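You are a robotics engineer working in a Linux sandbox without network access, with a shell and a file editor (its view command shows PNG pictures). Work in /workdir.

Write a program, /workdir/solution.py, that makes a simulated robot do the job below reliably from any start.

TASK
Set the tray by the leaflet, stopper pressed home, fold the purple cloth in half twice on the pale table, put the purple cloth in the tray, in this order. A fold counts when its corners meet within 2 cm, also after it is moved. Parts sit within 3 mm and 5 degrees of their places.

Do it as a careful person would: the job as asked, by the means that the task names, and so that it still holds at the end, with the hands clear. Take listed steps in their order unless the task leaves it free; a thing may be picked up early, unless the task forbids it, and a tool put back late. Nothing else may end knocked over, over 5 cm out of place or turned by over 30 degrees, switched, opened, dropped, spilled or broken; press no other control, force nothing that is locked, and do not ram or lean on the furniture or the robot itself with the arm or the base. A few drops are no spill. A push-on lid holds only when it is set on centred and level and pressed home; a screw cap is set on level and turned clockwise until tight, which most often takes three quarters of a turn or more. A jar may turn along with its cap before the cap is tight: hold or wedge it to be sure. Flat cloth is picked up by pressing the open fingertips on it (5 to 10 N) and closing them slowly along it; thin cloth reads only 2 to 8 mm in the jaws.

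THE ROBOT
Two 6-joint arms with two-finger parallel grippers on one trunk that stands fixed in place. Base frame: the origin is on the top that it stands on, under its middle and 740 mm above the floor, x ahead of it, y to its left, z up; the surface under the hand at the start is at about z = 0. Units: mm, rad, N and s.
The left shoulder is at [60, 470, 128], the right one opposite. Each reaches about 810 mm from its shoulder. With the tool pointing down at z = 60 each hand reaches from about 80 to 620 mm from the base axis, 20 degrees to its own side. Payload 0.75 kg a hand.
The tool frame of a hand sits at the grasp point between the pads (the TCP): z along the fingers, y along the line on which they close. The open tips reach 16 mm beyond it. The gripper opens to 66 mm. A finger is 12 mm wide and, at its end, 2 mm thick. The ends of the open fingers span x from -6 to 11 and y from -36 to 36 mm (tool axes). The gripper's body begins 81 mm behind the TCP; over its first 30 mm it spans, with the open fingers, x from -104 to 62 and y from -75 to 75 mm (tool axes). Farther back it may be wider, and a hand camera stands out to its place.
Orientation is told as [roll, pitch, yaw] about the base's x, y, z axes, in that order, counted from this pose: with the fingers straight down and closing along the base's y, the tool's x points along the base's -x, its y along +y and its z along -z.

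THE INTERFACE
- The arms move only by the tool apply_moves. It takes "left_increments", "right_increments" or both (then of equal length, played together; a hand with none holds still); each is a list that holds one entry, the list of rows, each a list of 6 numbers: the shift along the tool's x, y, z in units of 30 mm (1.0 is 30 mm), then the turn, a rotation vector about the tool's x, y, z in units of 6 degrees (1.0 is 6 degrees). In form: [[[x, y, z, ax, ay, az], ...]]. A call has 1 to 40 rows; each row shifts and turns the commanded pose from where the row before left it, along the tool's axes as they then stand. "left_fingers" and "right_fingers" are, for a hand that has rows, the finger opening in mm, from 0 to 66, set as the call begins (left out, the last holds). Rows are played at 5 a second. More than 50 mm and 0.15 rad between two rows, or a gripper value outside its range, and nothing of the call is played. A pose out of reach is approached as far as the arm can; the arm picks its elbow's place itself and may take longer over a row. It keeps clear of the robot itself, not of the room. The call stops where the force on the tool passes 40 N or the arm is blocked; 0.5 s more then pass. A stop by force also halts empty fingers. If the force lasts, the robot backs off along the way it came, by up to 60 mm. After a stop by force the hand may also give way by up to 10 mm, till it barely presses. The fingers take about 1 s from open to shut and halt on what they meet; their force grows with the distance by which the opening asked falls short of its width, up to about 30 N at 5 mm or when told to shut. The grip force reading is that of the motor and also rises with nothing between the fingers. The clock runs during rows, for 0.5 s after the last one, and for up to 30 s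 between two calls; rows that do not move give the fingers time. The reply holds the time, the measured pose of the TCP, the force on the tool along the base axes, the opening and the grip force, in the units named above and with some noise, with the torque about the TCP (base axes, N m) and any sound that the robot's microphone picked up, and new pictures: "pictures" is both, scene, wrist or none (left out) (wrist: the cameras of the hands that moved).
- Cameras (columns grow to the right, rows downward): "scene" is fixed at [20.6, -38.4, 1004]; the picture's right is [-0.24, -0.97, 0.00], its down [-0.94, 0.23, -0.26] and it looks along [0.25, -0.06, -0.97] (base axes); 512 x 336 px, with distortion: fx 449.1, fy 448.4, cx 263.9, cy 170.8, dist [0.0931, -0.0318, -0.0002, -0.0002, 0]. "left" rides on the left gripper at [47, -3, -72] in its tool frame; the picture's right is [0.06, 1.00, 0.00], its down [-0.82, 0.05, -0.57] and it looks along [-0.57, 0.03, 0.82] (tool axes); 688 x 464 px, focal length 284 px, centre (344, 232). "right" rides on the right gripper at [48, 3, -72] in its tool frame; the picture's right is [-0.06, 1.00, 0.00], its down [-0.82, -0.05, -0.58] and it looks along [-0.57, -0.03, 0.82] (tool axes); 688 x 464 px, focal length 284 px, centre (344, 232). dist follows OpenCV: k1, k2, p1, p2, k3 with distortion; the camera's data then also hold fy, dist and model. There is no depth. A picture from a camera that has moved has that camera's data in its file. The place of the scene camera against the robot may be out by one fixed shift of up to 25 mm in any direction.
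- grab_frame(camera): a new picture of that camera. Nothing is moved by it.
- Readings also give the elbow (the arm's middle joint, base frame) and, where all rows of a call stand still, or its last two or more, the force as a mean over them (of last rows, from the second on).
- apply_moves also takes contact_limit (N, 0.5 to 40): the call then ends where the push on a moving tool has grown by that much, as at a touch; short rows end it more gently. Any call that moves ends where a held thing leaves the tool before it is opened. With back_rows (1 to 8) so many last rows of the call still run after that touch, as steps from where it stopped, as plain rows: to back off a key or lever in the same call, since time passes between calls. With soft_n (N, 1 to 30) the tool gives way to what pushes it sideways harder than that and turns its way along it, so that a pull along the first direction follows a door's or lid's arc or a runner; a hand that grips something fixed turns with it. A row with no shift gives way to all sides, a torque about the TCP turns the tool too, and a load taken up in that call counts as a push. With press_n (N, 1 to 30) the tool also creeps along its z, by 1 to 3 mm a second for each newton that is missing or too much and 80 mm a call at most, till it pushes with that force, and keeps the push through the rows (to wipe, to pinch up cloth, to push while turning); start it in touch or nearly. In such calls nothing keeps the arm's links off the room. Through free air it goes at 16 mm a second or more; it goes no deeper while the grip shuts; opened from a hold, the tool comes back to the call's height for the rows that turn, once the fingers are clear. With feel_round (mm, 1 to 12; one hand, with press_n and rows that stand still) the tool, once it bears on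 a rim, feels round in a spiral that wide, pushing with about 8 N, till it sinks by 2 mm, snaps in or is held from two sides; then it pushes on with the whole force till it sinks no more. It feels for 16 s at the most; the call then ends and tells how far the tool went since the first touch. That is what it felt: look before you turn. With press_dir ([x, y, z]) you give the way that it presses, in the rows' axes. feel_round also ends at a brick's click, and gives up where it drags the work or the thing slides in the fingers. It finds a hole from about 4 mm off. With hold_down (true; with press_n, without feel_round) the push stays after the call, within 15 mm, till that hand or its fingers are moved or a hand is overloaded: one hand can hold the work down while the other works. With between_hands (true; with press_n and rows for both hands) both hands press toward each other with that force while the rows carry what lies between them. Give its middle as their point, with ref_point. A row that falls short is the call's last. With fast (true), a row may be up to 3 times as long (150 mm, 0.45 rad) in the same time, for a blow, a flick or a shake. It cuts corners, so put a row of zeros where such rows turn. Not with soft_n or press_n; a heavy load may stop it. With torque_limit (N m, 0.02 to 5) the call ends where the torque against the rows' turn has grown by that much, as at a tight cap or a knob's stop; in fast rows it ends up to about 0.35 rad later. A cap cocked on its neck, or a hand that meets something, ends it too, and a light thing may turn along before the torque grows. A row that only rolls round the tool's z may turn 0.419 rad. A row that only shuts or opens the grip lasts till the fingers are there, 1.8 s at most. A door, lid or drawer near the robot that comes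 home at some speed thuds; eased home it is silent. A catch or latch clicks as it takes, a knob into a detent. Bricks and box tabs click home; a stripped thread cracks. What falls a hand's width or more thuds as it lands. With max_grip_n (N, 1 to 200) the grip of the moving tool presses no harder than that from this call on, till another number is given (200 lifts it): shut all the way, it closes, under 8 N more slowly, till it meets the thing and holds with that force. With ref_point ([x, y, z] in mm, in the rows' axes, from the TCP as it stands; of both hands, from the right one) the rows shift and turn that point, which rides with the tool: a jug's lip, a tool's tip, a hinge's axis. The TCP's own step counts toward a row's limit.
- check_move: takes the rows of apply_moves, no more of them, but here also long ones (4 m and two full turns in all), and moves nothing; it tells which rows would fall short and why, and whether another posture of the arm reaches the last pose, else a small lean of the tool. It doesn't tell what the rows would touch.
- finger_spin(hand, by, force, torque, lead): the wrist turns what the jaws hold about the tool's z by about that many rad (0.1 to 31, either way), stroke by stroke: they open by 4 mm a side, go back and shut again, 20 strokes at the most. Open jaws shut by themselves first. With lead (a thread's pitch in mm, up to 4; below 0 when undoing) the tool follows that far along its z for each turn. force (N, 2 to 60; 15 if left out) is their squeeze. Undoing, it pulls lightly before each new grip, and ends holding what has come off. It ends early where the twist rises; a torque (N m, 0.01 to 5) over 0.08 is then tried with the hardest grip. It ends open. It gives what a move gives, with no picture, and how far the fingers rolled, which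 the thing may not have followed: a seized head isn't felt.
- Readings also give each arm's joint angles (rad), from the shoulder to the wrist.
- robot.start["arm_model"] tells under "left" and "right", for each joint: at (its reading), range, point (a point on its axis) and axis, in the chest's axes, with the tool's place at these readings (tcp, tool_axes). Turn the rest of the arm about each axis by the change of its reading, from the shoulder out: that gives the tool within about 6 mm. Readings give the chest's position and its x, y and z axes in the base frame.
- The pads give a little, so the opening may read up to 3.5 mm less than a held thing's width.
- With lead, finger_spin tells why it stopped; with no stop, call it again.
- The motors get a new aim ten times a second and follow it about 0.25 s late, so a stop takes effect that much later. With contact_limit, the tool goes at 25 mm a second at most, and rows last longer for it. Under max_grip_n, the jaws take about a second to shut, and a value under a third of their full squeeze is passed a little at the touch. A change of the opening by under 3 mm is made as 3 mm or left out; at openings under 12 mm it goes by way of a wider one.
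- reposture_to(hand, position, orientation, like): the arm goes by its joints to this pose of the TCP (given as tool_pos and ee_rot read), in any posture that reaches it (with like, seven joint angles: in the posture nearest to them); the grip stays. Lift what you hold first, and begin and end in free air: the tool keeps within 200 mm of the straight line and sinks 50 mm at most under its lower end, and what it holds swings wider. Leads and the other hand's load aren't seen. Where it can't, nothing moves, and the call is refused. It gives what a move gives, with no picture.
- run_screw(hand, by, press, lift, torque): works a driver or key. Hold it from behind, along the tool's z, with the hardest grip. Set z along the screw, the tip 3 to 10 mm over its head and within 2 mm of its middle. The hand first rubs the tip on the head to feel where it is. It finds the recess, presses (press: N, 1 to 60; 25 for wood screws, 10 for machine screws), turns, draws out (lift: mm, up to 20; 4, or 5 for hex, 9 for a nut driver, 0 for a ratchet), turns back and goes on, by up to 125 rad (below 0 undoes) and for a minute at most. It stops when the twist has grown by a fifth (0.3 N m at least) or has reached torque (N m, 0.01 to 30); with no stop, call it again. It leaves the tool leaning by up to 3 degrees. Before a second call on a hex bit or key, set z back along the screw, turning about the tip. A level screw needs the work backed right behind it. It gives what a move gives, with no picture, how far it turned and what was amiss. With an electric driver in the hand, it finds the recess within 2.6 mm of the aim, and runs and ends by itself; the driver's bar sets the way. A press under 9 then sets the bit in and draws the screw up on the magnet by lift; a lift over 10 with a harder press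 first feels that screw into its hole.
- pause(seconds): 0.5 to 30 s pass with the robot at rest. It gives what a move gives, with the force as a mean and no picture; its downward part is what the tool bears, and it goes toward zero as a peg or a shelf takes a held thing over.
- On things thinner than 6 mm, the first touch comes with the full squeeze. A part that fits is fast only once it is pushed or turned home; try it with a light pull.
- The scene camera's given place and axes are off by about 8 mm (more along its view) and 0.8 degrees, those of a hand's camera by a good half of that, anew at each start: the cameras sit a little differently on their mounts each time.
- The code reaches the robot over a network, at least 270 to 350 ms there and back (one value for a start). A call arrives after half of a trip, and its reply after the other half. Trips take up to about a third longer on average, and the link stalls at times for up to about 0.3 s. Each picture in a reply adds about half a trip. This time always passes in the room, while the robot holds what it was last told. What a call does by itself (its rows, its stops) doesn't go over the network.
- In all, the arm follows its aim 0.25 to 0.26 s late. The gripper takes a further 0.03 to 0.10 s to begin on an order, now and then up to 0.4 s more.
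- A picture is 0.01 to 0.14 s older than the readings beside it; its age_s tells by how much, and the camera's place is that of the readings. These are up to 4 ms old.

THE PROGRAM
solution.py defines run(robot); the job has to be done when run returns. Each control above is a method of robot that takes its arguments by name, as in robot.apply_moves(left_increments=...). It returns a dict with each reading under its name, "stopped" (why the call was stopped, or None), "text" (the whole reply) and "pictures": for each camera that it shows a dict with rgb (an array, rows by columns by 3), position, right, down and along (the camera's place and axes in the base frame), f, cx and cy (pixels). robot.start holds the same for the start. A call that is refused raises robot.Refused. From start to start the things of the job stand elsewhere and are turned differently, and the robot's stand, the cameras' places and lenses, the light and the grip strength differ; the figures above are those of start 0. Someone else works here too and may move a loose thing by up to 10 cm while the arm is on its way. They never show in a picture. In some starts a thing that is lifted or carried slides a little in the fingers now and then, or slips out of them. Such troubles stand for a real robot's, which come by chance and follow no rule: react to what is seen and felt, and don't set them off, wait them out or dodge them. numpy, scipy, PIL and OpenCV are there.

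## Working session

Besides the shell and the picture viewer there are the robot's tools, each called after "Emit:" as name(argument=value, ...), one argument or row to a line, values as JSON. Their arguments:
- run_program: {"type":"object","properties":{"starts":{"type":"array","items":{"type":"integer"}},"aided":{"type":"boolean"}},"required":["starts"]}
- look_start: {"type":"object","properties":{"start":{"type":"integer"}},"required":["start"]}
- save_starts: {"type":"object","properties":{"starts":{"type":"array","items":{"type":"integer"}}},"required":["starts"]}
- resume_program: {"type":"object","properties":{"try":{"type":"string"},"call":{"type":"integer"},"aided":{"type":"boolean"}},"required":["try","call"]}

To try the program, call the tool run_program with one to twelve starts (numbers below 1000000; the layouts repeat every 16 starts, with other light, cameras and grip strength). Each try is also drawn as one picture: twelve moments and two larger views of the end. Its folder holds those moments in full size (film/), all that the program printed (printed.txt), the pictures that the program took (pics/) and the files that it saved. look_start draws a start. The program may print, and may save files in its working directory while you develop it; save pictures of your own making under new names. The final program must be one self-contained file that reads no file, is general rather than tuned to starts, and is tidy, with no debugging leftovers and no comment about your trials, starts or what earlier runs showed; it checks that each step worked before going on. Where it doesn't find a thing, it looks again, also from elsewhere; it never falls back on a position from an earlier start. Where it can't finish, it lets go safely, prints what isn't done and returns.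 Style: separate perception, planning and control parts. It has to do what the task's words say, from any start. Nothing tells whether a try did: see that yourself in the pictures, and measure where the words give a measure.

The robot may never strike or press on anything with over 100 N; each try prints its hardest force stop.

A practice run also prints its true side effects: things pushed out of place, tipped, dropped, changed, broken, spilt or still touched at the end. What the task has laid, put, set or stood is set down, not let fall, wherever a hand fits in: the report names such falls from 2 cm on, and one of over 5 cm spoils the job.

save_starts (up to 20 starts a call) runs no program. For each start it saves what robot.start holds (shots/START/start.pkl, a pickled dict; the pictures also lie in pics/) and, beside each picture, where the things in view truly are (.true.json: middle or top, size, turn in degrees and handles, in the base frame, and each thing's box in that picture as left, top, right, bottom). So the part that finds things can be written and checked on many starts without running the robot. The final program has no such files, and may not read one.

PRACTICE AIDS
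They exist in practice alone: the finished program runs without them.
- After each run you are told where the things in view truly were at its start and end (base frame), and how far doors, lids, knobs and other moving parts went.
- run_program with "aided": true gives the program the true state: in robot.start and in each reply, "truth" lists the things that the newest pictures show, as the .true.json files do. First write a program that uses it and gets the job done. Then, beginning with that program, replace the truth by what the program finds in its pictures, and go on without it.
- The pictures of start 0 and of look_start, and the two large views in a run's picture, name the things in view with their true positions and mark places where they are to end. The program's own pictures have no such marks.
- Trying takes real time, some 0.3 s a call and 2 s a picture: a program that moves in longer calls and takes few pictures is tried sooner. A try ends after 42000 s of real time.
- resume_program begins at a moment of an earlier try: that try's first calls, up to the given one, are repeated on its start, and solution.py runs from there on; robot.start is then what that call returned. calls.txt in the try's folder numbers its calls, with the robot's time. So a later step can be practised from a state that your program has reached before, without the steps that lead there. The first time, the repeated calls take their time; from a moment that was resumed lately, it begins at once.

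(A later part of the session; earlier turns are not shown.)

```bash
cd /workdir && cat src/60_control.py src/65_crew.py src/90_main.py src/85_dev.py src/86_common.py dev/wrap.py
```

```text
# =============================================================================
# Control: the two arms
# =============================================================================

class Arm:
    """One arm: its calibration, its latest readings and the pose it is commanded to."""

    def __init__(self, name, start):
        self.name = name
        self.chain = Chain(start["arm_model"][name], np.array(start["chest position"]))
        self.offsets = np.zeros(6)
        self.cast = (0.0, 0.0)
        self.read(start)
        picture = start["pictures"][name]
        axes = Rotation.from_matrix(np.c_[picture["right"], picture["down"], picture["along"]])
        self.nominal_mount = self.pose.inverse() @ Pose(np.array(picture["position"], float),
                                                        axes.as_matrix())
        self.mount = self.nominal_mount
        self.drag = np.zeros(6)
        self.command = self.command_for(self.q, self.drag)
        self.goal = self.pose
        self.shut = False

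    def read(self, reply):
        axes = Rotation.from_euler("xyz", reply[self.name + "_ee_rot"]).as_matrix() @ TOOL_DOWN
        q = self.chain.inverse(Pose(np.array(reply[self.name + "_tool_pos"], float), axes))
        told = np.array(reply[self.name + "_joint angles"])[Chain.JOINTS]
        self.q = q if q is not None and np.abs(q - told).max() < 0.02 else told
        self.opening = reply[self.name + "_opening"]
        self.grip = reply[self.name + "_finger_force"]
        self.force = np.array(reply.get(self.name + "_mean force",
                                        reply[self.name + "_wrist_force"]))

    @property
    def pose(self):
        return self.chain.forward(self.q + self.offsets)

    @property
    def tips(self):
        return self.pose.apply(TIPS)

    def joints_for(self, pose):
        q = self.chain.inverse(pose)
        return None if q is None else q - self.offsets

    def margin(self, pose):
        """How far a pose is from the arm's limits and from swinging the elbow back, in rad."""
        q = self.joints_for(pose)
        if q is None:
            return -1.0
        elbow = self.chain.links(q)[2][2] - self.chain.shoulder
        outside = elbow[1] * np.sign(self.chain.shoulder[1])
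        return min(self.chain.margin(q), (70 - outside) / 300, (elbow[0] + 170) / 300)

    def bearing(self, point):
        """The heading from the shoulder to a point."""
        return heading(np.asarray(point)[:2] - self.chain.shoulder[:2])

    def lag(self, q):
        """How far the joints trail their command: by the arm's weight, and by friction."""
        _, axes, points = self.chain.links(q)
        outward = np.cross(axes[1], UP)
        upper, fore = (points[2] - points[1]) @ outward, (points[4] - points[2]) @ outward
        load = (2.2 * upper + 1.3 * fore) / 1000
        return (np.array([0, -22 * load, -0.02 * fore, 0, 0, 0]) / 1000,
                np.array([2.3, 8.7 + 11 * abs(load), 7.5, 2.5, 3.3, 3.5]) / 1000)

    def command_for(self, q, drag):
        sag, friction = self.lag(q)
        return q + sag + drag * friction

    def commands_for(self, poses):
        """Joint commands along a path, each leading by the friction that it has to overcome."""
        commands, drag, last = [], self.drag.copy(), self.q.copy()
        for pose in poses:
            q = self.joints_for(pose)
            if q is None or self.chain.margin(q) < 0.0 or self.margin(pose) < -0.05:
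                raise Setback(f"the {self.name} hand cannot reach {np.round(pose.p)}")
            moves = np.abs(q - last) > 0.0007
            drag[moves], last[moves] = np.sign(q - last)[moves], q[moves]
            commands.append(self.command_for(q, drag))
        return commands

    def rows_for(self, commands):
        rows, last = [], self.chain.forward(self.command)
        for command in commands:
            pose = self.chain.forward(command)
            step = last.inverse() @ pose
            rows.append([*map(float, step.p / 30), *map(float, turn_vector(step.R) / np.radians(6))])
            last = pose
        return rows

    def rebase(self, before, played):
        """After a free move, works out from the readings where in its dead band each joint is."""
        if played:
            change = played[-1] - played[max(len(played) - 3, 0)] if len(played) > 2 else 0 * before
            moved = self.q - before
            sliding = (np.abs(moved) > 0.0015) & (change * moved >= 0)
            sag, friction = self.lag(self.q)
            lag = (played[-1] - self.q - sag) / friction
            self.drag = np.where(sliding, np.sign(moved), np.clip(lag, -1, 1))
        else:
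            self.drag = np.zeros(6)
        self.command = self.command_for(self.q, self.drag)

    def view(self, picture):
        centre = np.array([picture["cx"], picture["cy"]]) - 0.5
        return View(self.name, picture["rgb"], picture["f"], centre, self.pose @ self.mount,
                    self.pose, self.q, self.opening, self.cast)

    def corrected(self, view):
        """An earlier view with its poses and colours by the present calibration."""
        tool = self.chain.forward(view.q + self.offsets)
        return replace(view, tool=tool, camera=tool @ self.mount, cast=self.cast)


class Rig:
    """Moves the arms along paths of true tool poses and takes their pictures."""

    MAX_ROWS = 40

    def __init__(self, robot):
        self.robot = robot
        self.arms = {hand: Arm(hand, robot.start) for hand in HANDS}
        self.reply = robot.start
        self.sounds = []

    def _sample(self, paths, step):
        """Cuts the hands' paths into rows that are played together."""
        poses = {hand: [] for hand in paths}
        last = {hand: self.arms[hand].pose for hand in paths}
        for k in range(max(map(len, paths.values()))):
            goals = {hand: path[min(k, len(path) - 1)] for hand, path in paths.items()}
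            count = int(np.ceil(max(
                max(dist(last[hand].p, goal.p) / step,
                    between(self.arms[hand], last[hand], goal, 1)[1] / 0.125, 0.1)
                for hand, goal in goals.items())))
            for hand, goal in goals.items():
                poses[hand] += [between(self.arms[hand], last[hand], goal, (i + 1) / count)[0]
                                for i in range(count)]
            last = goals
        return poses

    def _keep_apart(self, poses):
        """Refuses rows that would bring the hands together."""
        count = len(next(iter(poses.values())))
        tracks = [[arm.pose] + poses.get(hand, [arm.pose] * count) for hand, arm in self.arms.items()]
        gaps = [cdist(left.apply(HAND_BODY), right.apply(HAND_BODY)).min() for left, right in zip(*tracks)]
        if min(gaps) < min(12, gaps[0] - 4):
            raise Setback("the hands would meet")

    def _within_row_limits(self, commands):
        """Splits the rows that the allowance for friction has made too long."""
        result = {hand: [self.arms[hand].command] for hand in commands}
        for row in zip(*commands.values()):
            parts = 1
            for hand, command in zip(commands, row):
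                chain = self.arms[hand].chain
                step = chain.forward(result[hand][-1]).inverse() @ chain.forward(command)
                size = max(np.linalg.norm(step.p) / 48, np.linalg.norm(turn_vector(step.R)) / 0.145)
                parts = max(parts, int(np.ceil(size)))
            for hand, command in zip(commands, row):
                result[hand] += list(np.linspace(result[hand][-1], command, parts + 1)[1:])
        return {hand: list_[1:] for hand, list_ in result.items()}

    def _send(self, rows, fingers=None, **options):
        for hand in rows:
            options[hand + "_increments"] = [rows[hand]]
            if fingers and hand in fingers:
                options[hand + "_fingers"] = float(fingers[hand])
                self.arms[hand].shut = fingers[hand] == 0
        self.reply = self.robot.apply_moves(**options)
        for arm in self.arms.values():
            arm.read(self.reply)
        self.sounds += [line for line in self.reply["text"].splitlines() if "heard" in line]
        return self.reply["stopped"] or ("out of reach" if "out of reach" in self.reply["text"]
                                         else None)

    def move(self, paths, step=35.0, rest=1, touching=False, fingers=None, **options):
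        """Plays a path (a pose or a list of poses) per hand.

        A move that is meant to touch returns why it stopped, if it did; any other must not stop.
        """
        paths = {hand: path if isinstance(path, list) else [path] for hand, path in paths.items()}
        poses = self._sample(paths, step)
        self._keep_apart(poses)
        commands = {hand: self.arms[hand].commands_for(poses[hand]) for hand in poses}
        commands = {hand: list_ + list_[-1:] * rest
                    for hand, list_ in self._within_row_limits(commands).items()}
        for first in range(0, len(next(iter(commands.values()))), self.MAX_ROWS):
            part = {hand: list_[first:first + self.MAX_ROWS] for hand, list_ in commands.items()}
            before = {hand: self.arms[hand].q for hand in part}
            stop = self._send({hand: self.arms[hand].rows_for(part[hand]) for hand in part},
                              fingers, **options)
            for hand in part:
                arm = self.arms[hand]
                arm.goal, arm.command = paths[hand][-1], part[hand][-1]
                if stop or not touching:
                    arm.rebase(before[hand], None if stop else part[hand][:len(part[hand]) - rest])
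            if stop and not touching:
                raise Setback(f"a move was cut short: {stop}")
            if stop:
                return stop
        return None

    def settle(self, goals, tolerance=0.8, tries=4):
        """Nudges the hands until they are where they should be."""
        for _ in range(tries):
            off = {hand: goal for hand, goal in goals.items()
                   if dist(self.arms[hand].pose.p, goal.p) > tolerance}
            if not off:
                return
            self.move(off)

    def fingers(self, openings, rows=3, **options):
        return self._send({hand: [[0.0] * 6] * rows for hand in openings}, openings, **options)

    def press(self, hand, force, rows=15):
        """Pushes along the fingers with a force, for a few seconds."""
        self._send({hand: [[0.0] * 6] * rows}, press_n=force)
        self.arms[hand].rebase(None, None)

    def picture(self, hand):
        """The view that came with the last reply."""
        return self.arms[hand].view(self.reply["pictures"][hand])

    def look(self, hand):
        return self.arms[hand].view(self.robot.grab_frame(camera=hand)["pictures"][hand])


# =============================================================================
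# Control: looking round and travelling
# =============================================================================

# Survey poses of the left hand: x, y, z, yaw, lean and its heading. The right hand mirrors them.
SURVEY = [(340, 170, 190, -0.3, 0.45, -0.4), (240, 150, 250, -0.7, 0.25, -0.7),
          (170, 190, 240, 0.1, 0.0, 0.0), (300, 265, 240, -0.3, 0.3, -0.2),
          (290, 350, 230, -1.5, 0.0, 0.0), (400, 330, 190, -1.0, 0.3, -1.4),
          (340, 290, 240, 0.5, 0.15, -2.2), (330, 370, 220, 1.4, 0.0, 0.0),
          (320, 170, 160, 0.4, 0.45, -0.1)]
SECOND_SURVEY = [(330, 160, 175, -0.9, 0.4, -0.2), (280, 180, 200, 0.5, 0.35, -0.2),
                 (210, 150, 220, -1.3, 0.15, -1.0), (290, 230, 220, -0.9, 0.3, -0.6),
                 (380, 340, 200, -0.2, 0.1, -0.8), (360, 240, 180, -0.6, 0.4, -0.5)]


class Crew:
    """Both arms together with what they know of the room."""

    def __init__(self, robot):
        self.rig = Rig(robot)
        self.arms = self.rig.arms
        self.room = None

    def look_round(self, poses):
        views = []
        for x, y, z, yaw, lean, toward in poses:
            self.rig.move({hand: Pose(np.array([x, side * y - 30.0, z]),
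                                      hand_axes(side * yaw, lean, side * toward))
                           for hand, side in SIDE.items()},
                          fingers=dict.fromkeys(HANDS, FULL_OPEN), pictures="wrist")
            views += [self.rig.picture(hand) for hand in HANDS]
            [keep(v, "survey") for v in views[-2:]]  #D
        return views

    def calibrate(self):
        """Finds the true poses of hands and cameras, and the leaflet. Returns the views taken."""
        views = []
        for poses in (SURVEY, SECOND_SURVEY):
            views += self.look_round(poses)
            fit = Calibration(views, {hand: arm.chain for hand, arm in self.arms.items()},
                              {hand: arm.nominal_mount for hand, arm in self.arms.items()})
            good = fit.solve()
            leaflet = None if fit.points is None else Leaflet.through(fit.points)
            say("cal", good, leaflet, len(fit.points), fit.doubt[:, 3:5].max(0) * 1000)  #D
            if good and leaflet:
                break
        if not leaflet:
            raise Unfinished("the leaflet cannot be seen")
        for hand, arm in self.arms.items():
            arm.offsets, arm.mount = fit.result(hand)
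            arm.cast = colour_cast([view for view in views if view.hand == hand])
        save_cal(self.rig, "cal.pkl")  #D
        self.room = Room(leaflet)
        return [self.arms[view.hand].corrected(view) for view in views]

    def map_room(self, views):
        """Notes the tray, the board and the two heaps of cloth."""
        room = self.room
        room.tray, rings = find_tray(views)
        room.parts.update(rings)
        room.board = find_board(views)
        room.shirt = Heap(views, [shirt_pixels(view) for view in views], (40, 640, 180, 760), 125, 9)
        self.map_cloth(views)

    def map_cloth(self, views):
        self.room.cloth = Heap(views, [cloth_pixels(view)[0] for view in views], TABLE_AREA, 80, 2)

    def survey(self, thorough=False):
        """Looks at the whole table again."""
        self.park(*HANDS)
        views = self.look_round(SURVEY + SECOND_SURVEY * thorough)
        self.map_room(views)
        return views

    def travel(self, hand, goal, held=None, opening=None, but=(), **options):
        """Takes a hand to a pose by a clear route."""
        arm = self.arms[hand]
        points = hand_points(max(arm.opening, opening or 0))
        if held:
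            points, but = np.concatenate([points, held.surface()]), [held.shape, *but]
        self.rig.move({hand: route(self.room, arm, goal, points, but)}, step=35 if held else 45,
                      fingers=None if opening is None else {hand: opening}, **options)

    def park(self, *hands):
        """Takes hands out of the way, each to its own side."""
        for hand in hands:
            goal = Pose(np.array([310.0, SIDE[hand] * 430, 215]), hand_axes(-0.3 * SIDE[hand]))
            if dist(self.arms[hand].pose.p, goal.p) > 20:
                self.travel(hand, goal)

    def look(self, hand, pose, **options):
        self.travel(hand, pose, pictures="wrist", rest=2, **options)
        keep(self.rig.picture(hand), "look")  #D
        return self.rig.picture(hand)

    def inspect(self, hand, pose, **options):
        """Pictures of the spot at a pose's finger tips: from both sides, then from behind it."""
        arm, points = self.arms[hand], hand_points(FULL_OPEN)
        stands = [Pose(pose.apply((-20, aside, -75)), pose.R) for aside in (45, -45)]
        stands = [stand for stand in stands if arm.margin(stand) > 0.05
                  and self.room.clearance(stand.apply(points)).min() > 8]
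        return [self.look(hand, stand, **options) for stand in stands + [backed_off(pose, 60)]]

    def press_down(self, hand, pose, lag, deepest=9.0):
        """Lowers a hand to a pose and on until it trails by `lag`. Returns its height over the pose."""
        arm, depth = self.arms[hand], lag + 0.5
        while True:
            stop = self.rig.move({hand: pose.shifted(-depth * UP)}, step=4, touching=True)
            height = arm.pose.p[2] - pose.p[2]
            if stop or height + depth > lag or depth >= deepest:
                return height
            depth = min(lag + 1.5 - height, deepest)

    def put_everything_down(self):
        """Lowers whatever the hands hold until it bears, lets go and draws back."""
        holding = [hand for hand, arm in self.arms.items() if arm.shut and arm.opening > 0.6]
        for hand in holding:
            arm = self.arms[hand]
            while arm.tips[2] > 6:
                goal = raised(arm, arm.pose.shifted(-min(arm.tips[2] - 3, 12) * UP), 0)
                if arm.margin(goal) < 0.02 or self.rig.move({hand: goal}, step=6, touching=True):
                    break
                if arm.pose.p[2] - goal.p[2] > 4:
                    break
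            self.rig.fingers({hand: min(arm.opening + 25, FULL_OPEN)})
        for hand, arm in self.arms.items():
            if arm.tips[2] < 100:
                self.rig.move({hand: raised(arm, backed_off(arm.pose, 25), 110)}, step=15)


# =============================================================================
# The job
# =============================================================================

def do_job(crew, left_to_do):
    views = crew.calibrate()
    crew.map_room(views)
    tray, cloth = TrayWork(crew, views), ClothWork(crew)

    def check_tray():
        if not tray.confirm():
            tray.look_again()
            tray.set_tray(cloth.move_off)
            crew.room.cloth = None

    tray.set_tray(cloth.move_off)
    check_tray()
    left_to_do.pop(0)
    say("TRAY SET", cloth.centre); pickle.dump(room_state(crew), open("room.pkl", "wb"))  #D
    cloth.do(check_tray)
    check_tray()
    left_to_do.pop(0)


def run(robot):
    robot = Spy(robot)  #D
    crew = Crew(robot)
    left_to_do = ["setting the tray", "folding the cloth and putting it in the tray"]
    try:
        do_job(crew, left_to_do)
    except (Unfinished, robot.Refused) as problem:
        print(f"Not done: {' and '.join(left_to_do)} ({problem}).")
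    try:
        crew.put_everything_down()
        if crew.room and crew.room.shirt:
            crew.park(*HANDS)
    except (Unfinished, robot.Refused) as problem:
        print(f"The hands could not be parked ({problem}).")
    say("END", left_to_do, spread(), cl())  #D
import pickle, os, time, sys
DEV = dict(until=1900, again=1500, n=0, views=[], log=[])
def keep(view, tag=""):
    DEV["n"] += 1
    name = f"d{DEV['n']:03d}_{tag}_{view.hand}"
    cv2.imwrite(name + ".png", view.rgb[:, :, ::-1])
    d = {k: getattr(view, k) for k in ("hand", "f", "centre", "q", "opening", "cast")}; d["camera"] = (view.camera.p, view.camera.R); d["tool"] = (view.tool.p, view.tool.R)
    d["name"] = name; d["truth"] = DEV.get("truth"); d["clock"] = DEV.get("clock")
    DEV["views"].append(d)
    pickle.dump(DEV["views"], open("views.pkl", "wb"))
    return view
class Spy:
    def __init__(s, robot): s.r = robot; s.start = robot.start; s.Refused = robot.Refused; s.note(robot.start); s.n = 0
    def note(s, r):
        if r.get("truth"): DEV["truth"] = {**(DEV.get("truth") or {}), **{t["name"]: t for t in r["truth"]}}
        if "clock" in r: DEV["clock"] = r["clock"]
    def __getattr__(s, k):
        f = getattr(s.r, k)
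        def g(*a, **kw):
            r = f(*a, **kw); s.note(r); DEV["log"].append((k, kw, {a_: b for a_, b in r.items() if a_ not in ("pictures", "text")})); s.n += 1; DEV["calls"] = s.n
            if r.get("stopped") or "out of reach" in r["text"]: say("  [stop]", r.get("stopped"), [l for l in r["text"].split("\n") if "out of reach" in l])
            for l in r["text"].split("\n"):
                if "sound" in l or "heard" in l: say("  [snd]", l)
            return r
        return g
np.set_printoptions(precision=1, suppress=True, linewidth=200)
def fmt(x):
    if isinstance(x, (tuple, list)): return "(" + " ".join(map(fmt, x)) + ")"
    if isinstance(x, (float, np.floating)): return f"{x:.3g}"
    if isinstance(x, np.ndarray): return "[" + " ".join(f"{v:.1f}" if abs(v) < 30 else f"{v:.0f}" for v in x.ravel()) + "]"
    return str(x)
def say(*a):
    open("log.txt", "a").write(f"{DEV.get('calls')} t={DEV.get('clock') or 0:.0f} " + " ".join(map(fmt, a)) + "\n")
    if DEV.get("echo"): print(" ".join(map(fmt, a)))


def dump(): pickle.dump(DEV["log"], open("log.pkl", "wb"))
def save_cal(rig, name): pickle.dump({h: (a.offsets, a.mount.p, a.mount.R, a.nominal_mount.p, a.nominal_mount.R) for h, a in rig.arms.items()}, open(name, "wb"))
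def load_cal(rig, name):
    for h, (o, p, R, p0, R0) in pickle.load(open(name, "rb")).items(): rig.arms[h].offsets, rig.arms[h].mount = o, Pose(p, R)
def scene(rig, tag=""):
    DEV["n"] += 1
    cv2.imwrite(f"d{DEV['n']:03d}_{tag}_scene.png", rig.robot.grab_frame(camera="scene")["pictures"]["scene"]["rgb"][:, :, ::-1])
def corners(): return np.array(DEV["truth"]["purple cloth"]["own_corners"])
def spread():
    t = (DEV.get("truth") or {}).get("purple cloth")
    if not t: return ""
    c = corners(); d = sorted(dist(c[i], c[j]) for i in range(4) for j in range(i))
    return "TRUE pairs %.0f %.0f max %.0f" % (d[0], d[1], d[-1])
def cl():
    t = (DEV.get("truth") or {}).get("purple cloth")
    return t and "cloth " + " ".join("(%d %d %d)" % tuple(c) for c in t['own_corners']) + f" open {t['lies_open']} top {t['top_z']:.0f}"


def resumed(robot, cal):
    real = robot.start
    robot.start = pickle.load(open("/workdir/shots/0/start.pkl", "rb"))
    rig = Rig(robot); load_cal(rig, f"/workdir/runs/{cal}/cal.pkl")
    rig.reply = real if "left_tool_pos" in real else robot.pause(seconds=0.5)
    for a in rig.arms.values(): a.read(rig.reply); a.rebase(None, None); a.goal = a.pose
    return rig
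NAMES = {"flask": "teal flask", "stopper": "cork stopper", "bowl": "dipping bowl"}
def show(p):
    if p is None: return "None"
    t = (DEV.get("truth") or {}).get(NAMES.get(p.shape.name))
    return f"{p.shape.name} {fmt(p.centre)} tilt {np.degrees(p.tilt):.0f} sup {p.support:.2f}" + (f" | err {fmt(p.centre - t['centre'])} {t['tilt']}" if t else "")
def room_state(crew):
    r = crew.room
    return dict(leaflet=(r.leaflet.foot, r.leaflet.slant), tray=(r.tray.size, r.tray.centre, r.tray.yaw), board=(r.board.size, r.board.centre, r.board.yaw), shirt=r.shirt.tree.data, parts={s.name: (p.centre, p.axis, p.support) for s, p in r.parts.items()})
def resumed_crew(robot, run):
    crew = Crew.__new__(Crew); crew.rig = resumed(robot, run); crew.arms = crew.rig.arms; d = pickle.load(open(f"/workdir/runs/{run}/room.pkl", "rb"))
    shirt = Heap.__new__(Heap); shirt.tree = cKDTree(d["shirt"])
    crew.room = Room(Leaflet(*d["leaflet"]), Slab(*d["tray"]), Slab(*d["board"]), shirt, None, {s: Part(s, *d["parts"][s.name]) for s in [*SEATS, *RINGS]})
    return crew
def show_top(top, tag="top", marks=(), box=(40, 560, -420, 330)):
    im = top.rgb[:, :, ::-1].copy()
    for p in (top.outline - top.CORNER).astype(int): im[p[0], p[1]] = (0, 255, 255)
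    x0, x1, y0, y1 = box; y0 = max(y0, -520)
    im = np.ascontiguousarray(im[x0:x1, int(y0 - top.CORNER[1]):int(y1 - top.CORNER[1])][::-1, ::-1])
    px = lambda c: (int(y1 - 1 - c[1]), int(x1 - 1 - c[0]))
    if DEV.get("truth") and "purple cloth" in DEV["truth"]:
        for k, c in enumerate(corners()):
            cv2.circle(im, px(c), 2, (0, 255, 0), -1); cv2.putText(im, f"{k}", px(c + [3, -3, 0]), 0, .45, (0, 255, 0), 1)
    for m in marks: cv2.drawMarker(im, px(m), (0, 0, 255), cv2.MARKER_TILTED_CROSS, 8)
    for x in range(100, 600, 100): cv2.putText(im, str(x), (0, x1 - x + 4), 0, .35, (0, 255, 255), 1)
    for y in range(-400, 400, 100): cv2.putText(im, str(y), (y1 - y - 12, 10), 0, .35, (0, 255, 255), 1)
    DEV["n"] += 1; cv2.imwrite(f"d{DEV['n']:03d}_{tag}.png", im)

_run = run
def run(robot):
    import traceback
    try: _run(robot)
    except Exception as e:
        open("trace.txt", "w").write(traceback.format_exc()); print("EXC", repr(e), [f.name + ":" + str(f.lineno) for f in traceback.extract_tb(e.__traceback__)][2:])
```

```bash
cd /workdir && cat src/40_planning.py; cat dev/dryc.py dev/dc2.py dev/dc3.py dev/s2.py dev/tb.py dev/ed.py
```

```text
# =============================================================================
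# Planning: free space, routes, grasps and placements
# =============================================================================

SIDE = {"left": 1, "right": -1}
OTHER = {"left": "right", "right": "left"}


def box_points(xs, ys, zs, step=25.0):
    return lattice(*[np.linspace(a, b, int(np.ceil((b - a) / step)) + 1) for a, b in (xs, ys, zs)])


HAND_BODY = np.concatenate([box_points((-30, 30), (-75, 75), (-108, -81), 30),
                            box_points((-104, -30), (-23, 23), (-160, -100), 30),
                            box_points((35, 64), (-22, 22), (-110, -68), 30),
                            box_points((-35, 35), (-35, 35), (-230, -120), 70)])
FINGER = np.array([(x, y, z) for z, xs, thick in ((16, (-3, 9), 2), (6, (-4, 12), 8),
                                                  (-6, (-7, 15), 14), (-19, (-13, 16), 21),
                                                  (-32, (-19, 18), 29), (-55, (-30, 30), 29))
                   for x in xs for y in (0, thick)], float)


def finger_points(opening):
    finger = FINGER + (0, opening / 2, 0)
    return np.concatenate([finger, finger * (1, -1, 1)])


def hand_points(opening):
    return np.concatenate([finger_points(opening), HAND_BODY])


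def tips_at(point, axes):
    """The tool pose that puts the finger tips at a point."""
    return Pose(np.asarray(point, float) - axes @ TIPS, axes)


def backed_off(pose, by):
    return pose.shifted(-by * pose.R[:, 2])


@dataclass
class Room:
    """What is known to be on the table."""
    leaflet: Leaflet
    tray: Slab = None
    board: Slab = None
    shirt: Heap = None
    cloth: Heap = None
    parts: dict = field(default_factory=dict)

    def clearance(self, points, but=(), board=True):
        """The distance of points from everything that a hand must not push, except the table."""
        pole = np.hypot(points[..., 0], points[..., 1]) - np.where(points[..., 2] < 110, 48, 28)
        things = [self.leaflet, board and self.board, self.shirt]
        things += [part for shape, part in self.parts.items() if shape not in but]
        return np.min([pole, self.tray_distance(points)]
                      + [thing.distance(points) for thing in things if thing], axis=0)

    def tray_distance(self, points):
        """The distance of points from the tray's walls and floor."""
        wells = self.compartment, Slab((84, 198, TRAY_FLOOR), self.tray.point(102, 0), self.tray.yaw)
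        within, z = -np.min([well.aside(points) for well in wells], axis=0), points[..., 2]
        to_wall = np.hypot(within, np.maximum(z - self.tray.size[2], 0))
        return np.where(within > 0, np.minimum(to_wall, z - TRAY_FLOOR + 2), self.tray.distance(points))

    @property
    def compartment(self):
        """The tray's large compartment, which is for the cloth."""
        return Slab((198, 198, TRAY_FLOOR), self.tray.point(-45, 0), self.tray.yaw)

    def may_hold(self, points):
        """Whether a part can be at these points."""
        return ((self.leaflet.distance(points) > 5) & (np.hypot(*points.T[:2]) > 58)
                & (self.shirt.distance(points) > -1))

    def level(self, xy):
        """The height of the surface that a part at xy rests on."""
        return max(BOARD_TOP * (self.board.aside(xy) < 0), TRAY_FLOOR * (self.tray.aside(xy) < 0))

    def free_spots(self, xs, ys, but=(), cloth=True):
        """Places on the table with their distance from the nearest thing."""
        spots = lattice(np.arange(*xs, 20.0), np.arange(*ys, 20.0))
        room = self.clearance(at_level(spots, 8), but)
        if cloth and self.cloth:
            room = np.minimum(room, self.cloth.distance(at_level(spots, 8)))
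        return spots, room


def pose_merit(room, arm, pose, opening, but, approach=60):
    """Rates a hand's pose and the straight way into it: 0 is ideal, None is not possible."""
    margin = min(arm.margin(pose), arm.margin(backed_off(pose, approach)))
    if margin < 0.09:
        return None
    fingers, body = pose.apply(finger_points(opening)), pose.apply(HAND_BODY)
    gap = min(room.clearance(fingers, but).min() + 4, fingers[:, 2].min() + 6,
              room.clearance(body, but).min() - 4, body[:, 2].min() - 4)
    if gap < 7:
        return None
    lean, twist = angle_between(pose.R[:, 2], -UP), abs(wrap(pose.yaw - arm.bearing(pose.p)))
    return min(gap - 22, 0) / 15 + 3 * min(margin - 0.25, 0) - lean - lean ** 2 / 2 - 0.08 * twist


@dataclass
class Grasp:
    pose: Pose
    width: float
    opening: float
    merit: float
    in_cloth: bool


def holds_on(part):
    """Where a part may be held: height on its axis, reach of the tips beyond that, and a penalty.

    A stopper that stands free on its plug tips over unless the pads cover all of its cap.
    """
    if part.shape is STOPPER and part.tilt > 2.4:
        return [(14, 3.5, 0.0)]
    if part.shape is STOPPER:
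        return [(16.5, 8.5 if part.tilt < 0.3 and part.foot[2] < 5 else 3.5, 0.0)]
    return {FLASK: [(33, 8, 0.0), (66, 5, 1.0)] + [(33, 0, 2.5)] * (part.tilt > 1),
            BOWL: [(37, 10, 0.0), (34, 2, 1.0)]}[part.shape]


def grasps(room, arm, part):
    """The ways in which an arm can take a part across its axis, the best first."""
    if abs(part.axis[2]) > 0.7:
        closings = unit(np.cross(at_level(along(np.radians(np.arange(0, 360, 15))), 0), part.axis))
        leans = (0, -0.2, 0.2, -0.4, 0.4, 0.6) if part.axis[2] > 0 else (0, -0.85, -0.78, 0.78, 0.85)
        upright = part.axis * np.sign(part.axis[2])
    else:
        closings = unit(np.cross(UP, part.axis)) * [[1], [-1]]
        leans, upright = np.arange(-0.9, 0.91, 0.15), UP
    found = []
    for (height, depth, penalty), y, lean in itertools.product(holds_on(part), closings, leans):
        z = turn(lean * y) @ -upright
        pose = tips_at(part.point(height) + depth * z, np.c_[np.cross(y, z), y, z])
        width = 2 * float(part.shape.radius_at(height))
        for play, risk in ((20, 0.0), (7, 2.0)):
            opening = min(width + play, FULL_OPEN)
            merit = pose_merit(room, arm, pose, opening, [part.shape])
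            if merit is not None:
                gap = room.cloth.distance(pose.apply(finger_points(opening))).min()
                nearness = ramp(gap, 15, 0) * (1 + max(65 - pose.p[2], 0) / 12)
                found.append(Grasp(pose, width, opening, merit - penalty - risk - nearness, gap < 4))
                break
    return sorted(found, key=lambda grasp: -grasp.merit)


def holding_pose(held, target, axes):
    """The tool pose nearest to `axes` that brings a held part (in tool axes) to a target."""
    axes = swing(axes @ held.axis, target.axis) @ axes
    return Pose(target.foot - axes @ held.foot, axes)


def placement(room, arm, held, target, opening):
    """The best tool pose for setting a held part down at a target, and its merit."""
    best, best_merit, but = None, -np.inf, [held.shape, SEATS[held.shape]]
    first = holding_pose(held, target, TOOL_DOWN).R
    for spin in np.radians(np.arange(0, 360, 15)):
        pose = holding_pose(held, target, turn(spin * target.axis) @ first)
        merit = pose_merit(room, arm, pose, opening, but) if abs(pose.R[2, 1]) < 0.3 else None
        if merit is not None and merit > best_merit and arm.margin(pose.shifted(90 * UP)) > 0.06:
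            best, best_merit = pose, merit
    return best, best_merit


def relay_spots(room, arms, shape):
    """A few free places on the table that both arms reach, the best first."""
    spots, gaps = room.free_spots((130, 460), (-140, 101), [shape])
    far = np.max([np.linalg.norm(spots - arm.chain.shoulder[:2], axis=1) for arm in arms.values()], 0)
    chosen = []
    for k in np.argsort(0.7 * np.maximum(far - 520, 0) - np.minimum(gaps, 105)):
        if gaps[k] > shape.radius + 15 and all(dist(spots[k], other) > 55 for other in chosen):
            chosen.append(spots[k])
    return chosen[:3]


@dataclass
class Move:
    hand: str
    grasp: Grasp
    target: Part
    merit: float


def best_move(room, arms, part, targets, hands=HANDS, steepest=np.pi):
    """The best way to take a part and set it down at one of the targets, or None."""
    choices = [(hand, grasp) for hand in hands for grasp in grasps(room, arms[hand], part)
               if angle_between(grasp.pose.R[:, 2], -part.axis) < steepest]
    choices.sort(key=lambda choice: -choice[1].merit)
    best = None
    for (hand, grasp), target in itertools.product(choices[:110], targets):
        if best and grasp.merit < best.merit + 0.3:
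            break
        pose, merit = placement(room, arms[hand], part.moved(grasp.pose.inverse()), target,
                                grasp.opening)
        if pose and (not best or grasp.merit + merit > best.merit + 0.15):
            best = Move(hand, grasp, target, grasp.merit + merit)
    return best


def plan_move(room, arms, part, home):
    """The next move that brings a part nearer to its home, or None.

    Only the right arm reaches the tray. A part that it cannot take from above is first stood up
    between the arms; failing that, it is laid there in a way that lets it be stood up; failing
    that, it is only shifted to where there is room to lay it.
    """
    spots = relay_spots(room, arms, part.shape)
    standing = [Part.resting(part.shape, spot, 0) for spot in spots]
    direct = best_move(room, arms, part, [home], ["right"], 0.45)
    relay = best_move(room, arms, part, standing)
    if direct and (not relay or direct.grasp.merit > relay.grasp.merit - 1.0):
        return direct
    if relay:
        return relay
    lying = [Part.resting(part.shape, spot, 0, at(along(angle), 0))
             for spot in spots for angle in np.radians([-130, -90, -50, 50, 90, 130])]
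    sequels = [best_move(room, arms, target, standing[:1]) for target in lying]
    order = sorted((-sequel.merit, k) for k, sequel in enumerate(sequels) if sequel)

    def laying(source):
        return next(filter(None, (best_move(room, arms, source, [lying[k]]) for _, k in order)), None)

    shifted = (Part.resting(part.shape, spot, 0, part.axis) for spot in spots)
    return laying(part) or best_move(room, arms, part, list(filter(laying, shifted)))


def between(arm, a, b, share):
    """A pose on the straight line from a to b, and the angle between the two.

    The hand turns the way round that its wrist allows.
    """
    roll = 0.0
    qa, qb = arm.joints_for(a), arm.joints_for(b)
    if qa is not None and qb is not None:
        roll = (qb - qa)[5] * arm.chain.signs[5] - (qb - qa)[0] * arm.chain.signs[0]
    tilt = turn_vector(b.R @ turn(-roll * UP) @ a.R.T)
    pose = Pose(a.p + share * (b.p - a.p), turn(share * tilt) @ a.R @ turn(share * roll * UP))
    return pose, abs(roll) + np.linalg.norm(tilt)


def raised(arm, pose, level):
    """The pose lifted to a level, and drawn toward the shoulder if the arm is too short for that."""
    inward = -at(along(arm.bearing(pose.p)), 0)
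    lifted = [pose.shifted(max(level - pose.p[2], 0) * UP + pull * inward) for pull in range(0, 120, 15)]
    return next((pose for pose in lifted if arm.margin(pose) > 0.05), pose)


def sweep(arm, a, b):
    """Poses from a to b that lie on a straight line in the joint angles."""
    qa, qb = arm.joints_for(a) + arm.offsets, arm.joints_for(b) + arm.offsets
    count = int(max(dist(a.p, b.p) / 32, np.abs(qb - qa).sum() / 0.2, between(arm, a, b, 1)[1] / 0.11))
    return [arm.chain.forward(q) for q in np.linspace(qa, qb, count + 2)[1:]]


def route(room, arm, goal, points, but=()):
    """A path up, across and down to a goal: the lowest that keeps points of the tool clear."""
    if arm.margin(goal) < 0.02:
        raise Setback(f"the {arm.name} hand cannot reach {np.round(goal.p)}")
    start, best, best_gap = arm.pose, None, -np.inf
    for level in (0, 60, 90, 120, 150, 180, 210):
        above = raised(arm, start, level)
        across = [above] + sweep(arm, above, raised(arm, goal, level))
        swept = np.array([pose.apply(points) for pose in across])
        soft = room.cloth.distance(swept) if room.cloth else swept[..., 2] - 45
        gap = min(room.clearance(swept, but).min(), swept[..., 2].min(), soft.min())
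        if gap > best_gap + 1:
            best, best_gap = across, gap
        if gap > 15:
            break
    return best[dist(best[0].p, start.p) < 1:] + [goal] * (dist(best[-1].p, goal.p) > 1)


import sys; __name__ = "x"
exec(open('/workdir/dev/dry.py').read())
def show_top(*a, **k): pass
def scene(*a): pass
_TV = TopView
def fake_top(poly):
    t = _TV.__new__(_TV); m = np.zeros(_TV.SIZE, np.uint8); cv2.fillPoly(m, [(np.array(poly) - _TV.CORNER)[:, ::-1].astype(np.int32)], 1)
    t.cloth = m > 0; t.bare = ~t.cloth; t.depth = ndimage.distance_transform_edt(t.cloth) - ndimage.distance_transform_edt(t.bare); t.outline = max(cv2.findContours(m, 0, 1)[0], key=len)[:, 0, ::-1] + _TV.CORNER; return t
POLY = [None]; RNG = np.random.default_rng(1)
def TopView(views, level=0, d=0): return fake_top(POLY[0])
DEV["clock"] = 0
def wrapm(name, after=None, before=None):
    f = getattr(ClothWork, name)
    def g(s, *a, **k):
        before and before(s, *a, **k); r = f(s, *a, **k); after and after(s, *a, **k); return r
    setattr(ClothWork, name, g)
def box(c, u, v, yaw=0.0): s = Slab((0, 0, 0), np.array(c, float), yaw); return [s.point(a * u, b * v) for a, b in QUADRANTS]
def a1(s, paths, *a, **k):
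    h = list(paths)[0]; y = s.centre[1]
    if len(paths) == 1 and abs(paths[h][-1][2] - 50) < 1: p = s.arms[h].tips[:2]; d = SIDE[h]; POLY[0] = p + np.array([(0, 0), (70, -285 * d), (0, -355 * d), (-70, -285 * d)])
    if len(paths) == 2 and abs(paths[h][-1][2] - 20) < 1: e = paths[h][-1][0]; POLY[0] = [(e, y + 215), (e - 215, y), (e, y - 215)]
_TV.weave = lambda s, p, r: (np.pi / 2 if r > 100 else RNG.choice([1, -1]) * np.pi / 4) + RNG.uniform(-.05, .05)
def a3(s, folds, width):
    d = plan_drape(s.room, folds); d.end = d.path[-1][:2]; u = along(d.way); n = (120, 73, 73)[folds]
    POLY[0] = box(d.end + ((60, 60, 36)[folds] - n) * u, *((120, 145), (145, 73), (73, 73))[folds], RNG.uniform(-.08, .08))
def a4(s, *a): b = s.room.compartment; POLY[0] = box(b.centre, 73, 73, b.yaw)
def a5(s, *a): s.arms["right"].opening = 3.8
wrapm("carry", a1); wrapm("drape", a3); wrapm("stow", a4); wrapm("scoop", a5)
def hands_gap(crew):
    a, b = (crew.arms[h].pose.apply(hand_points(crew.arms[h].opening)) for h in HANDS); return cKDTree(a).query(b)[0].min()
def watch(crew):
    send = crew.rig._send; worst = [999, 999]
    def f(rows, fingers=None, **o):
        n = len(next(iter(rows.values())))
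        for k in range(n):
            r = send({h: v[k:k + 1] for h, v in rows.items()}, fingers, **o)
            if k % 2 == 0 or k == n - 1:
                c = culprit(crew); g = hands_gap(crew), c[0]
                for i in (0, 1):
                    if g[i] < worst[i]: worst[i] = round(g[i]); worst.append((i, [q.name for q in traceback.extract_stack() if q.name not in ("g", "f", "move", "each", "<module>", "job", "fold_and_stow")] + [c[1:]]))
        return r
    crew.rig._send = f; return worst
def ready(k):
    crew, T = fake_crew(k); w = TrayWork.__new__(TrayWork); w.room = crew.room
    for s in SEATS: crew.room.parts[s] = w.home(s)
    POLY[0] = np.array(T["purple cloth"]["corners"])[:, :2]; crew.park(*HANDS); crew.room.cloth = None; return crew
def each(job):
  for k in eval(sys.argv[1]):
    try:
        crew = ready(k); worst = watch(crew); cw = ClothWork(crew); r = job(cw)
        print(k, "ok", r, cw.centre, crew.rig.robot.rows, worst[:2], [[w[1] for w in worst[2:] if w[0] == i][-1] for i in (0, 1) if worst[i] < (22, 8)[i]])
    except Exception as e: print(k, "EXC", repr(e), [f.name + ":" + str(f.lineno) for f in traceback.extract_tb(e.__traceback__) if f.name != "g"][2:])
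def culprit(crew):
    r = crew.room; out = []
    for h, a in crew.arms.items():
        P = a.pose.apply(hand_points(a.opening))
        d = dict(table=a.pose.apply(HAND_BODY)[:, 2].min() - 8, pole=(np.hypot(P[:, 0], P[:, 1]) - np.where(P[:, 2] < 110, 48, 28)).min(), leaf=r.leaflet.distance(P).min(), tray=np.maximum(r.tray.distance(P), -r.compartment.aside(P)).min(), parts=min(p.distance(P).min() for p in r.parts.values()), board=r.board.distance(P).min() if r.board else 999, shirt=r.shirt.distance(P).min() if r.shirt else 999)
        k = min(d, key=d.get); out.append((d[k], h, k, a.tips.round()))
    return min(out, key=lambda o: o[0])
exec(open('/workdir/dev/dryc.py').read())
def job(cw):
    cw.spread(cw.wide_view())
    top = cw.overview(); s = top.opened
    for h, side in SIDE.items(): cw.stroke_out(h, Corner(s.point(-s.size[0] / 2, side * s.size[1] / 2), s.yaw - side * np.pi / 4), 15)
    return cw.fold_and_stow(lambda: None)
each(job)
exec(open('/workdir/dev/dryc.py').read())
def job(cw):
    g = first_grips(cw.room, cw.arms, cw.wide_view())[0]; h = g.hand; cw.take(h, g.xy, g.body, g.at_tip)
    for k in range(2):
        for s in (1, -1):
            top, tip, L = cw.stretch_out(h); p, b = top.flank(cw.arms[h].tips[:2], tip + (s * 10, 0)); cw.change_over(h, h, p, b)
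        cw.stretch_out(h, 200); top, tip, L = cw.stretch_out(h); h = cw.change_over(h, OTHER[h], tip, top.inward(tip, 60))
each(job)
import sys,glob,re,numpy as np
# one compact line per attempt
for d in sorted(glob.glob(f'/workdir/runs/{sys.argv[1]}*'),key=lambda d:int(d.split('start')[-1])):
    out='== '+d.split('/')[-1]
    for l in open(d+'/log.txt'):
        w=l.split()
        if len(w)<3: continue
        k=w[2]; c=np.array([[int(v) for v in m] for m in re.findall(r'\((-?\d+) (-?\d+) (-?\d+)\)',l)]); br=[[float(x) for x in b.split()] for b in re.findall(r'\[([-\d. ]+)\]',l)]
        if k=='SPREAD': out+=f'\n {w[0]} {w[1]} '
        elif k=='TRAY': out+=f' tray {w[0]} {w[1]}'
        elif k=='line': out+=f" {w[3][0].upper()}{np.argmax(c[:,1]*(1 if w[3]=='left' else -1)) if len(c) else ''}:{w[4]}"
        elif k=='flank': out+='f'
        elif k=='pair': out+=f' P{w[3]}'
        elif k=='laid': out+=f' LAY{w[3]}@{w[0]}'
        elif k=='stroked': out+=' stroke'
        elif k=='opened' and br[1][0]>170 and float(l.split(']')[2].split()[1])>.35: out+=f' O({br[1][0]:.0f}x{br[1][1]:.0f} {br[2][1]:.0f},{br[2][2]:.0f})'
        elif k=='sheet': out+=f" S{w[3]}@{w[0]}(ex {br[1][0]:.0f},{br[1][1]:.0f} sup {l.split(']')[2].split()[1]} c{max(br[2]):.0f} s{max(br[3]):.1f} T{'/'.join(re.findall(r'[0-9]+',l.split('TRUE')[-1])) if 'TRUE' in l else ''})"
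        elif k=='scooped': out+=f" scoop{w[3]}"
        elif k in('SETBACK','DONE'): out+=' !'+' '.join(w[2+(k=='SETBACK'):])[:48]+'!'
        elif k=='[stop]': out+=' [stop '+' '.join(w[3:])[:25]+']'
    print(out)
import sys,glob,cv2,numpy as np,re
# usage: tb.py run starts cols scale regex : T pictures cropped round the cloth
run,starts,cols,sc,pat=sys.argv[1],sys.argv[2].split(','),int(sys.argv[3]),float(sys.argv[4]),sys.argv[5]; H=int(sys.argv[6]) if len(sys.argv)>6 else 170
ims=[]
for s in starts:
    for f in sorted(glob.glob(f'runs/{run}_start{s}/d*.png'),key=lambda f:int(f.split('/')[-1][1:].split('_')[0])):
        if not re.search(pat,f.split('/')[-1]): continue
        im=cv2.imread(f); m=np.argwhere((im[20:,30:]==(0,255,255)).all(-1))+(20,30); c=((m.max(0)+m.min(0))//2) if len(m) else (260,375)
        im=np.pad(im,((H,H),(H,H),(0,0)))[c[0]:c[0]+2*H,c[1]:c[1]+2*H]
        im=cv2.resize(im,None,fx=sc,fy=sc,interpolation=cv2.INTER_AREA); cv2.putText(im,f"{s} {f.split('/')[-1][1:-4]}",(2,im.shape[0]-4),0,.4,(0,255,0),1); ims.append(im)
ims+=[0*ims[0]]*(-len(ims)%cols)
cv2.imwrite('v/a.png',np.vstack([np.hstack(ims[i:i+cols]) for i in range(0,len(ims),cols)]))
def sub(path, a, b):
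    s=open(path).read(); assert s.count(a)==1,(path,a,s.count(a)); open(path,'w').write(s.replace(a,b))
def cut(path, a, b, new):
    s=open(path).read(); i=s.index(a); j=s.index(b,i); open(path,'w').write(s[:i]+new+s[j:])
SEE,PLAN,WORK,CTRL,CREW,TRAY=['/workdir/src/'+f+'.py' for f in '30_cloth_seeing 45_cloth_planning 75_cloth_work 60_control 65_crew 70_tray_work'.split()]
```

```bash
cd /workdir && python3 dev/s2.py 059; nproc; free -g
```

```text
== 059_start38 tray 147 t=335
 157 t=372  R1:216 R1:227 L3:348f L2:239 L2:242 R0:255 R0:283 L2:375 P271 L3:290 R1:299 L3:348f L2:247 L2:267 R0:332f R3:224 R3:235 !the hands would meet!
 368 t=1081  R2:281 L0:283 R2:311 L0:356 P246 L1:305 R3:312 L1:296 R3:309 L1:309 R3:323f R0:252 R0:260 L2:329 P239 !no two corners of the cloth can be found! O(206x342 117,89)
 586 t=1774  R3:325 P227 R2:350 L0:351f L1:257 L1:264 R3:313 L1:302 R3:306 L1:297 R3:316f R0:263 R0:281 L2:349f L2:184 L1:205 !no two corners of the cloth can be found!
== 059_start46 tray 149 t=361
 159 t=397  R1:208 R1:203 !the hands would meet!
 212 t=553  R2:267 R2:270 L1:306 R3:351 P265 [stop stopped in row 4 (right h] LAY0@294 O(241x287 3,6) LAY0@312 O(236x290 2,8) LAY1@331 S1@337(ex 6,-6 sup 0.785 c13 s4.4 T4/9/301)
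 337 t=935  L1:271 R3:351 P239 R2:202 R2:218 L1:216 L1:218 R2:303 L0:277 R1:276 R1:282 L0:305 R2:361 P242 R3:322f R0:227 R0:230 L2:293 !no two corners of the cloth can be found!
 596 t=1708  L2:346f L1:264 R0:403 P267 LAY0@663 O(233x286 8,-0) LAY0@684 O(234x286 3,27) stroke O(233x285 3,28) O(233x286 3,28) stroke O(234x284 3,30)
== 059_start64 tray 180 t=446
 190 t=482  L2:356f L0:201 L0:225 R1:291 L3:331f L0:271 R2:313 L0:339f L2:260 R1:324 L3:322 P271 LAY0@377 O(222x286 32,5) LAY0@396 O(234x290 4,10) stroke O(234x290 3,8) O(234x290 3,8) O(233x292 3,8) O(233x290 3,8) O(233x291 3,8) O(233x291 3,8)
 444 t=1244  R1:322 L3:320 P243 L2:305 R0:269 R0:270 L2:276 R0:290 R0:291 L2:232 L2:262 R1:271 R1:267 L2:280 R0:268 R0:268 L2:257 R1:304 !no two corners of the cloth can be found!
== 059_start66 tray 151 t=322
 161 t=357  R2:198 R2:222 !the hands would meet!
 190 t=458  R0:268 R0:266 L2:312 R0:348f R0:187 R2:212 L1:319 P252 LAY0@296 O(230x288 29,4) stroke O(229x288 18,4) LAY0@327 O(218x293 0,9) O(219x293 2,9) O(218x293 1,8) O(218x293 1,8) O(218x293 1,9) O(219x293 1,9)
 363 t=958  !the cloth is not where it should be! O(220x294 -0,10)
 375 t=999  L1:327 P266 !the cloth is not where it should be! O(215x290 1,18)
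 414 t=1126  R3:303 L1:308 R3:360 P280 LAY0@483 O(217x289 2,3) LAY0@502 O(209x291 11,4) stroke O(208x292 6,4) [stop stopped in row 21 (right ] !a move was cut short: stopped in row 21 (right h!
 554 t=1546  L0:286 R2:263 R2:263 L1:278 R2:287 L0:273 R3:308 L1:313 R3:308 L1:307 R3:323 P287 LAY0@724 O(213x287 2,7) O(212x288 2,6) O(213x288 2,7) O(212x288 2,6) O(212x287 2,6) O(212x287 2,5)
== 059_start67 tray 164 t=354
 174 t=390  L2:323 P197 !the left hand cannot pinch at [ 251. -105.]! O(219x288 2,-1)
 225 t=548  R0:305 [stop stopped in row 4 (left ha] !a move was cut short: stopped in row 4 (left han!
 262 t=659  R2:338 L0:303 R2:364f R1:299 L3:365 [stop stopped in row 4 (right h] R1:366 P275 LAY0@375 O(208x286 3,12) stroke O(209x286 3,13) LAY0@406 O(239x292 8,1) LAY0@425 O(222x292 2,4) LAY0@446 O(235x293 10,2) stroke O(236x292 10,2)
 468 t=1227  [stop stopped in row 4 (left ha] L3:343 R1:362f R0:248 R0:253 L1:240 L1:245 R0:229 R0:227 L1:223 L1:231 !the hands would meet! !the hands would meet! !the hands would meet! !the hands would meet! !the hands would meet! !the hands would meet! !the hands would meet! !the hands would meet! !the hands would meet! !the hands would meet! !the hands would meet! !the hands would meet! !the hands would meet! !the hands would meet! !the hands would meet! !the hands would meet! !the hands would meet! !the hands would meet! !the hands would meet! !the hands would meet! !the hands would meet!
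== 059_start69 [stop stopped in row 2 (right h] !a move was cut short: stopped in row 2 (right ha! [stop stopped in row 3 (right h] !the flask cannot be taken! !the flask cannot be taken! !the flask cannot be taken! !the flask cannot be taken! !the flask cannot be taken! !the flask cannot be taken! !the flask cannot be taken! !the flask cannot be taken! !the flask cannot be taken! !the flask cannot be taken! !the flask cannot be taken! !the flask cannot be taken! !the flask cannot be taken! !the flask cannot be taken! !the flask cannot be taken! !the flask cannot be taken! !the flask cannot be taken! !the flask cannot be taken! !the flask cannot be taken! !the flask cannot be taken! !the flask cannot be taken! !the flask cannot be taken!
== 059_start72 [stop stopped in row 2 (left ha] !a move was cut short: stopped in row 2 (left han! tray 238 t=610
 248 t=646  L3:347 P276 LAY0@291 O(235x294 -1,1) O(234x294 -1,-0) O(235x293 -0,0) O(235x294 -1,-1) O(235x294 0,-0) O(235x294 -0,0) O(235x294 -0,0)
 333 t=889  L3:328 R1:367 P271 LAY0@375 O(238x295 2,11) stroke O(238x294 2,8) LAY0@408 O(242x292 15,0) stroke O(242x292 16,-1) LAY0@439 O(251x298 2,10) LAY0@458 O(236x294 13,-1) stroke O(236x294 15,-0)
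 476 t=1279  L3:325 R1:345 P254 R0:333 P269 LAY0@554 O(241x291 17,-0) stroke O(241x290 16,-1) O(241x290 16,-1) stroke O(240x290 16,-1) O(241x290 17,-1) stroke O(240x290 17,-1)
 610 t=1634  L3:305 R1:359 P259 LAY0@658 O(234x293 9,10) stroke O(234x292 8,12) LAY0@687 O(249x293 12,4) stroke O(249x294 10,3) LAY0@717 O(251x297 3,10) stroke O(252x296 3,11)
== 059_start75 tray 225 t=522
 235 t=557  L3:364 P277 LAY0@268 O(236x292 1,2) LAY0@287 O(237x295 1,8) LAY1@305 S1@311(ex 9,-2 sup 0.935 c7 s3.2 T5/6/298) LAY2@335 S2@340(ex 5,1 sup 0.959 c5 s2.2 T7/10/16) scoop2.4 S2@370(ex 10,6 sup 0.768 c11 s5.6 T6/14/34) !the cloth does not lie well in the tray!
 380 t=974  R0:398f R1:268 L2:353 R0:316 P187 R3:351 P273 LAY0@488 O(227x286 -0,11) stroke O(227x286 1,12) LAY0@520 O(239x287 19,5) stroke O(239x288 11,4) LAY0@550 O(248x291 2,2) LAY0@569 O(252x292 9,1) LAY1@586 S1@592(ex 10,-8 sup 0.84 c5 s3.3 T5/11/302) LAY2@616 S2@621(ex 6,2 sup 0.787 c13 s8.7 T7/9/19)
 621 t=1655  R0:271 L2:324f L3:179 L3:195 !the hands would meet!
2
               total        used        free      shared  buff/cache   available
Mem:               3           0           3           0           0           3
Swap:              0           0           0
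```

```bash
cd /workdir && python3 dev/tb.py 059 72,75,64 7 0.45 'Tpair' 240
```

```text
(no output)
```

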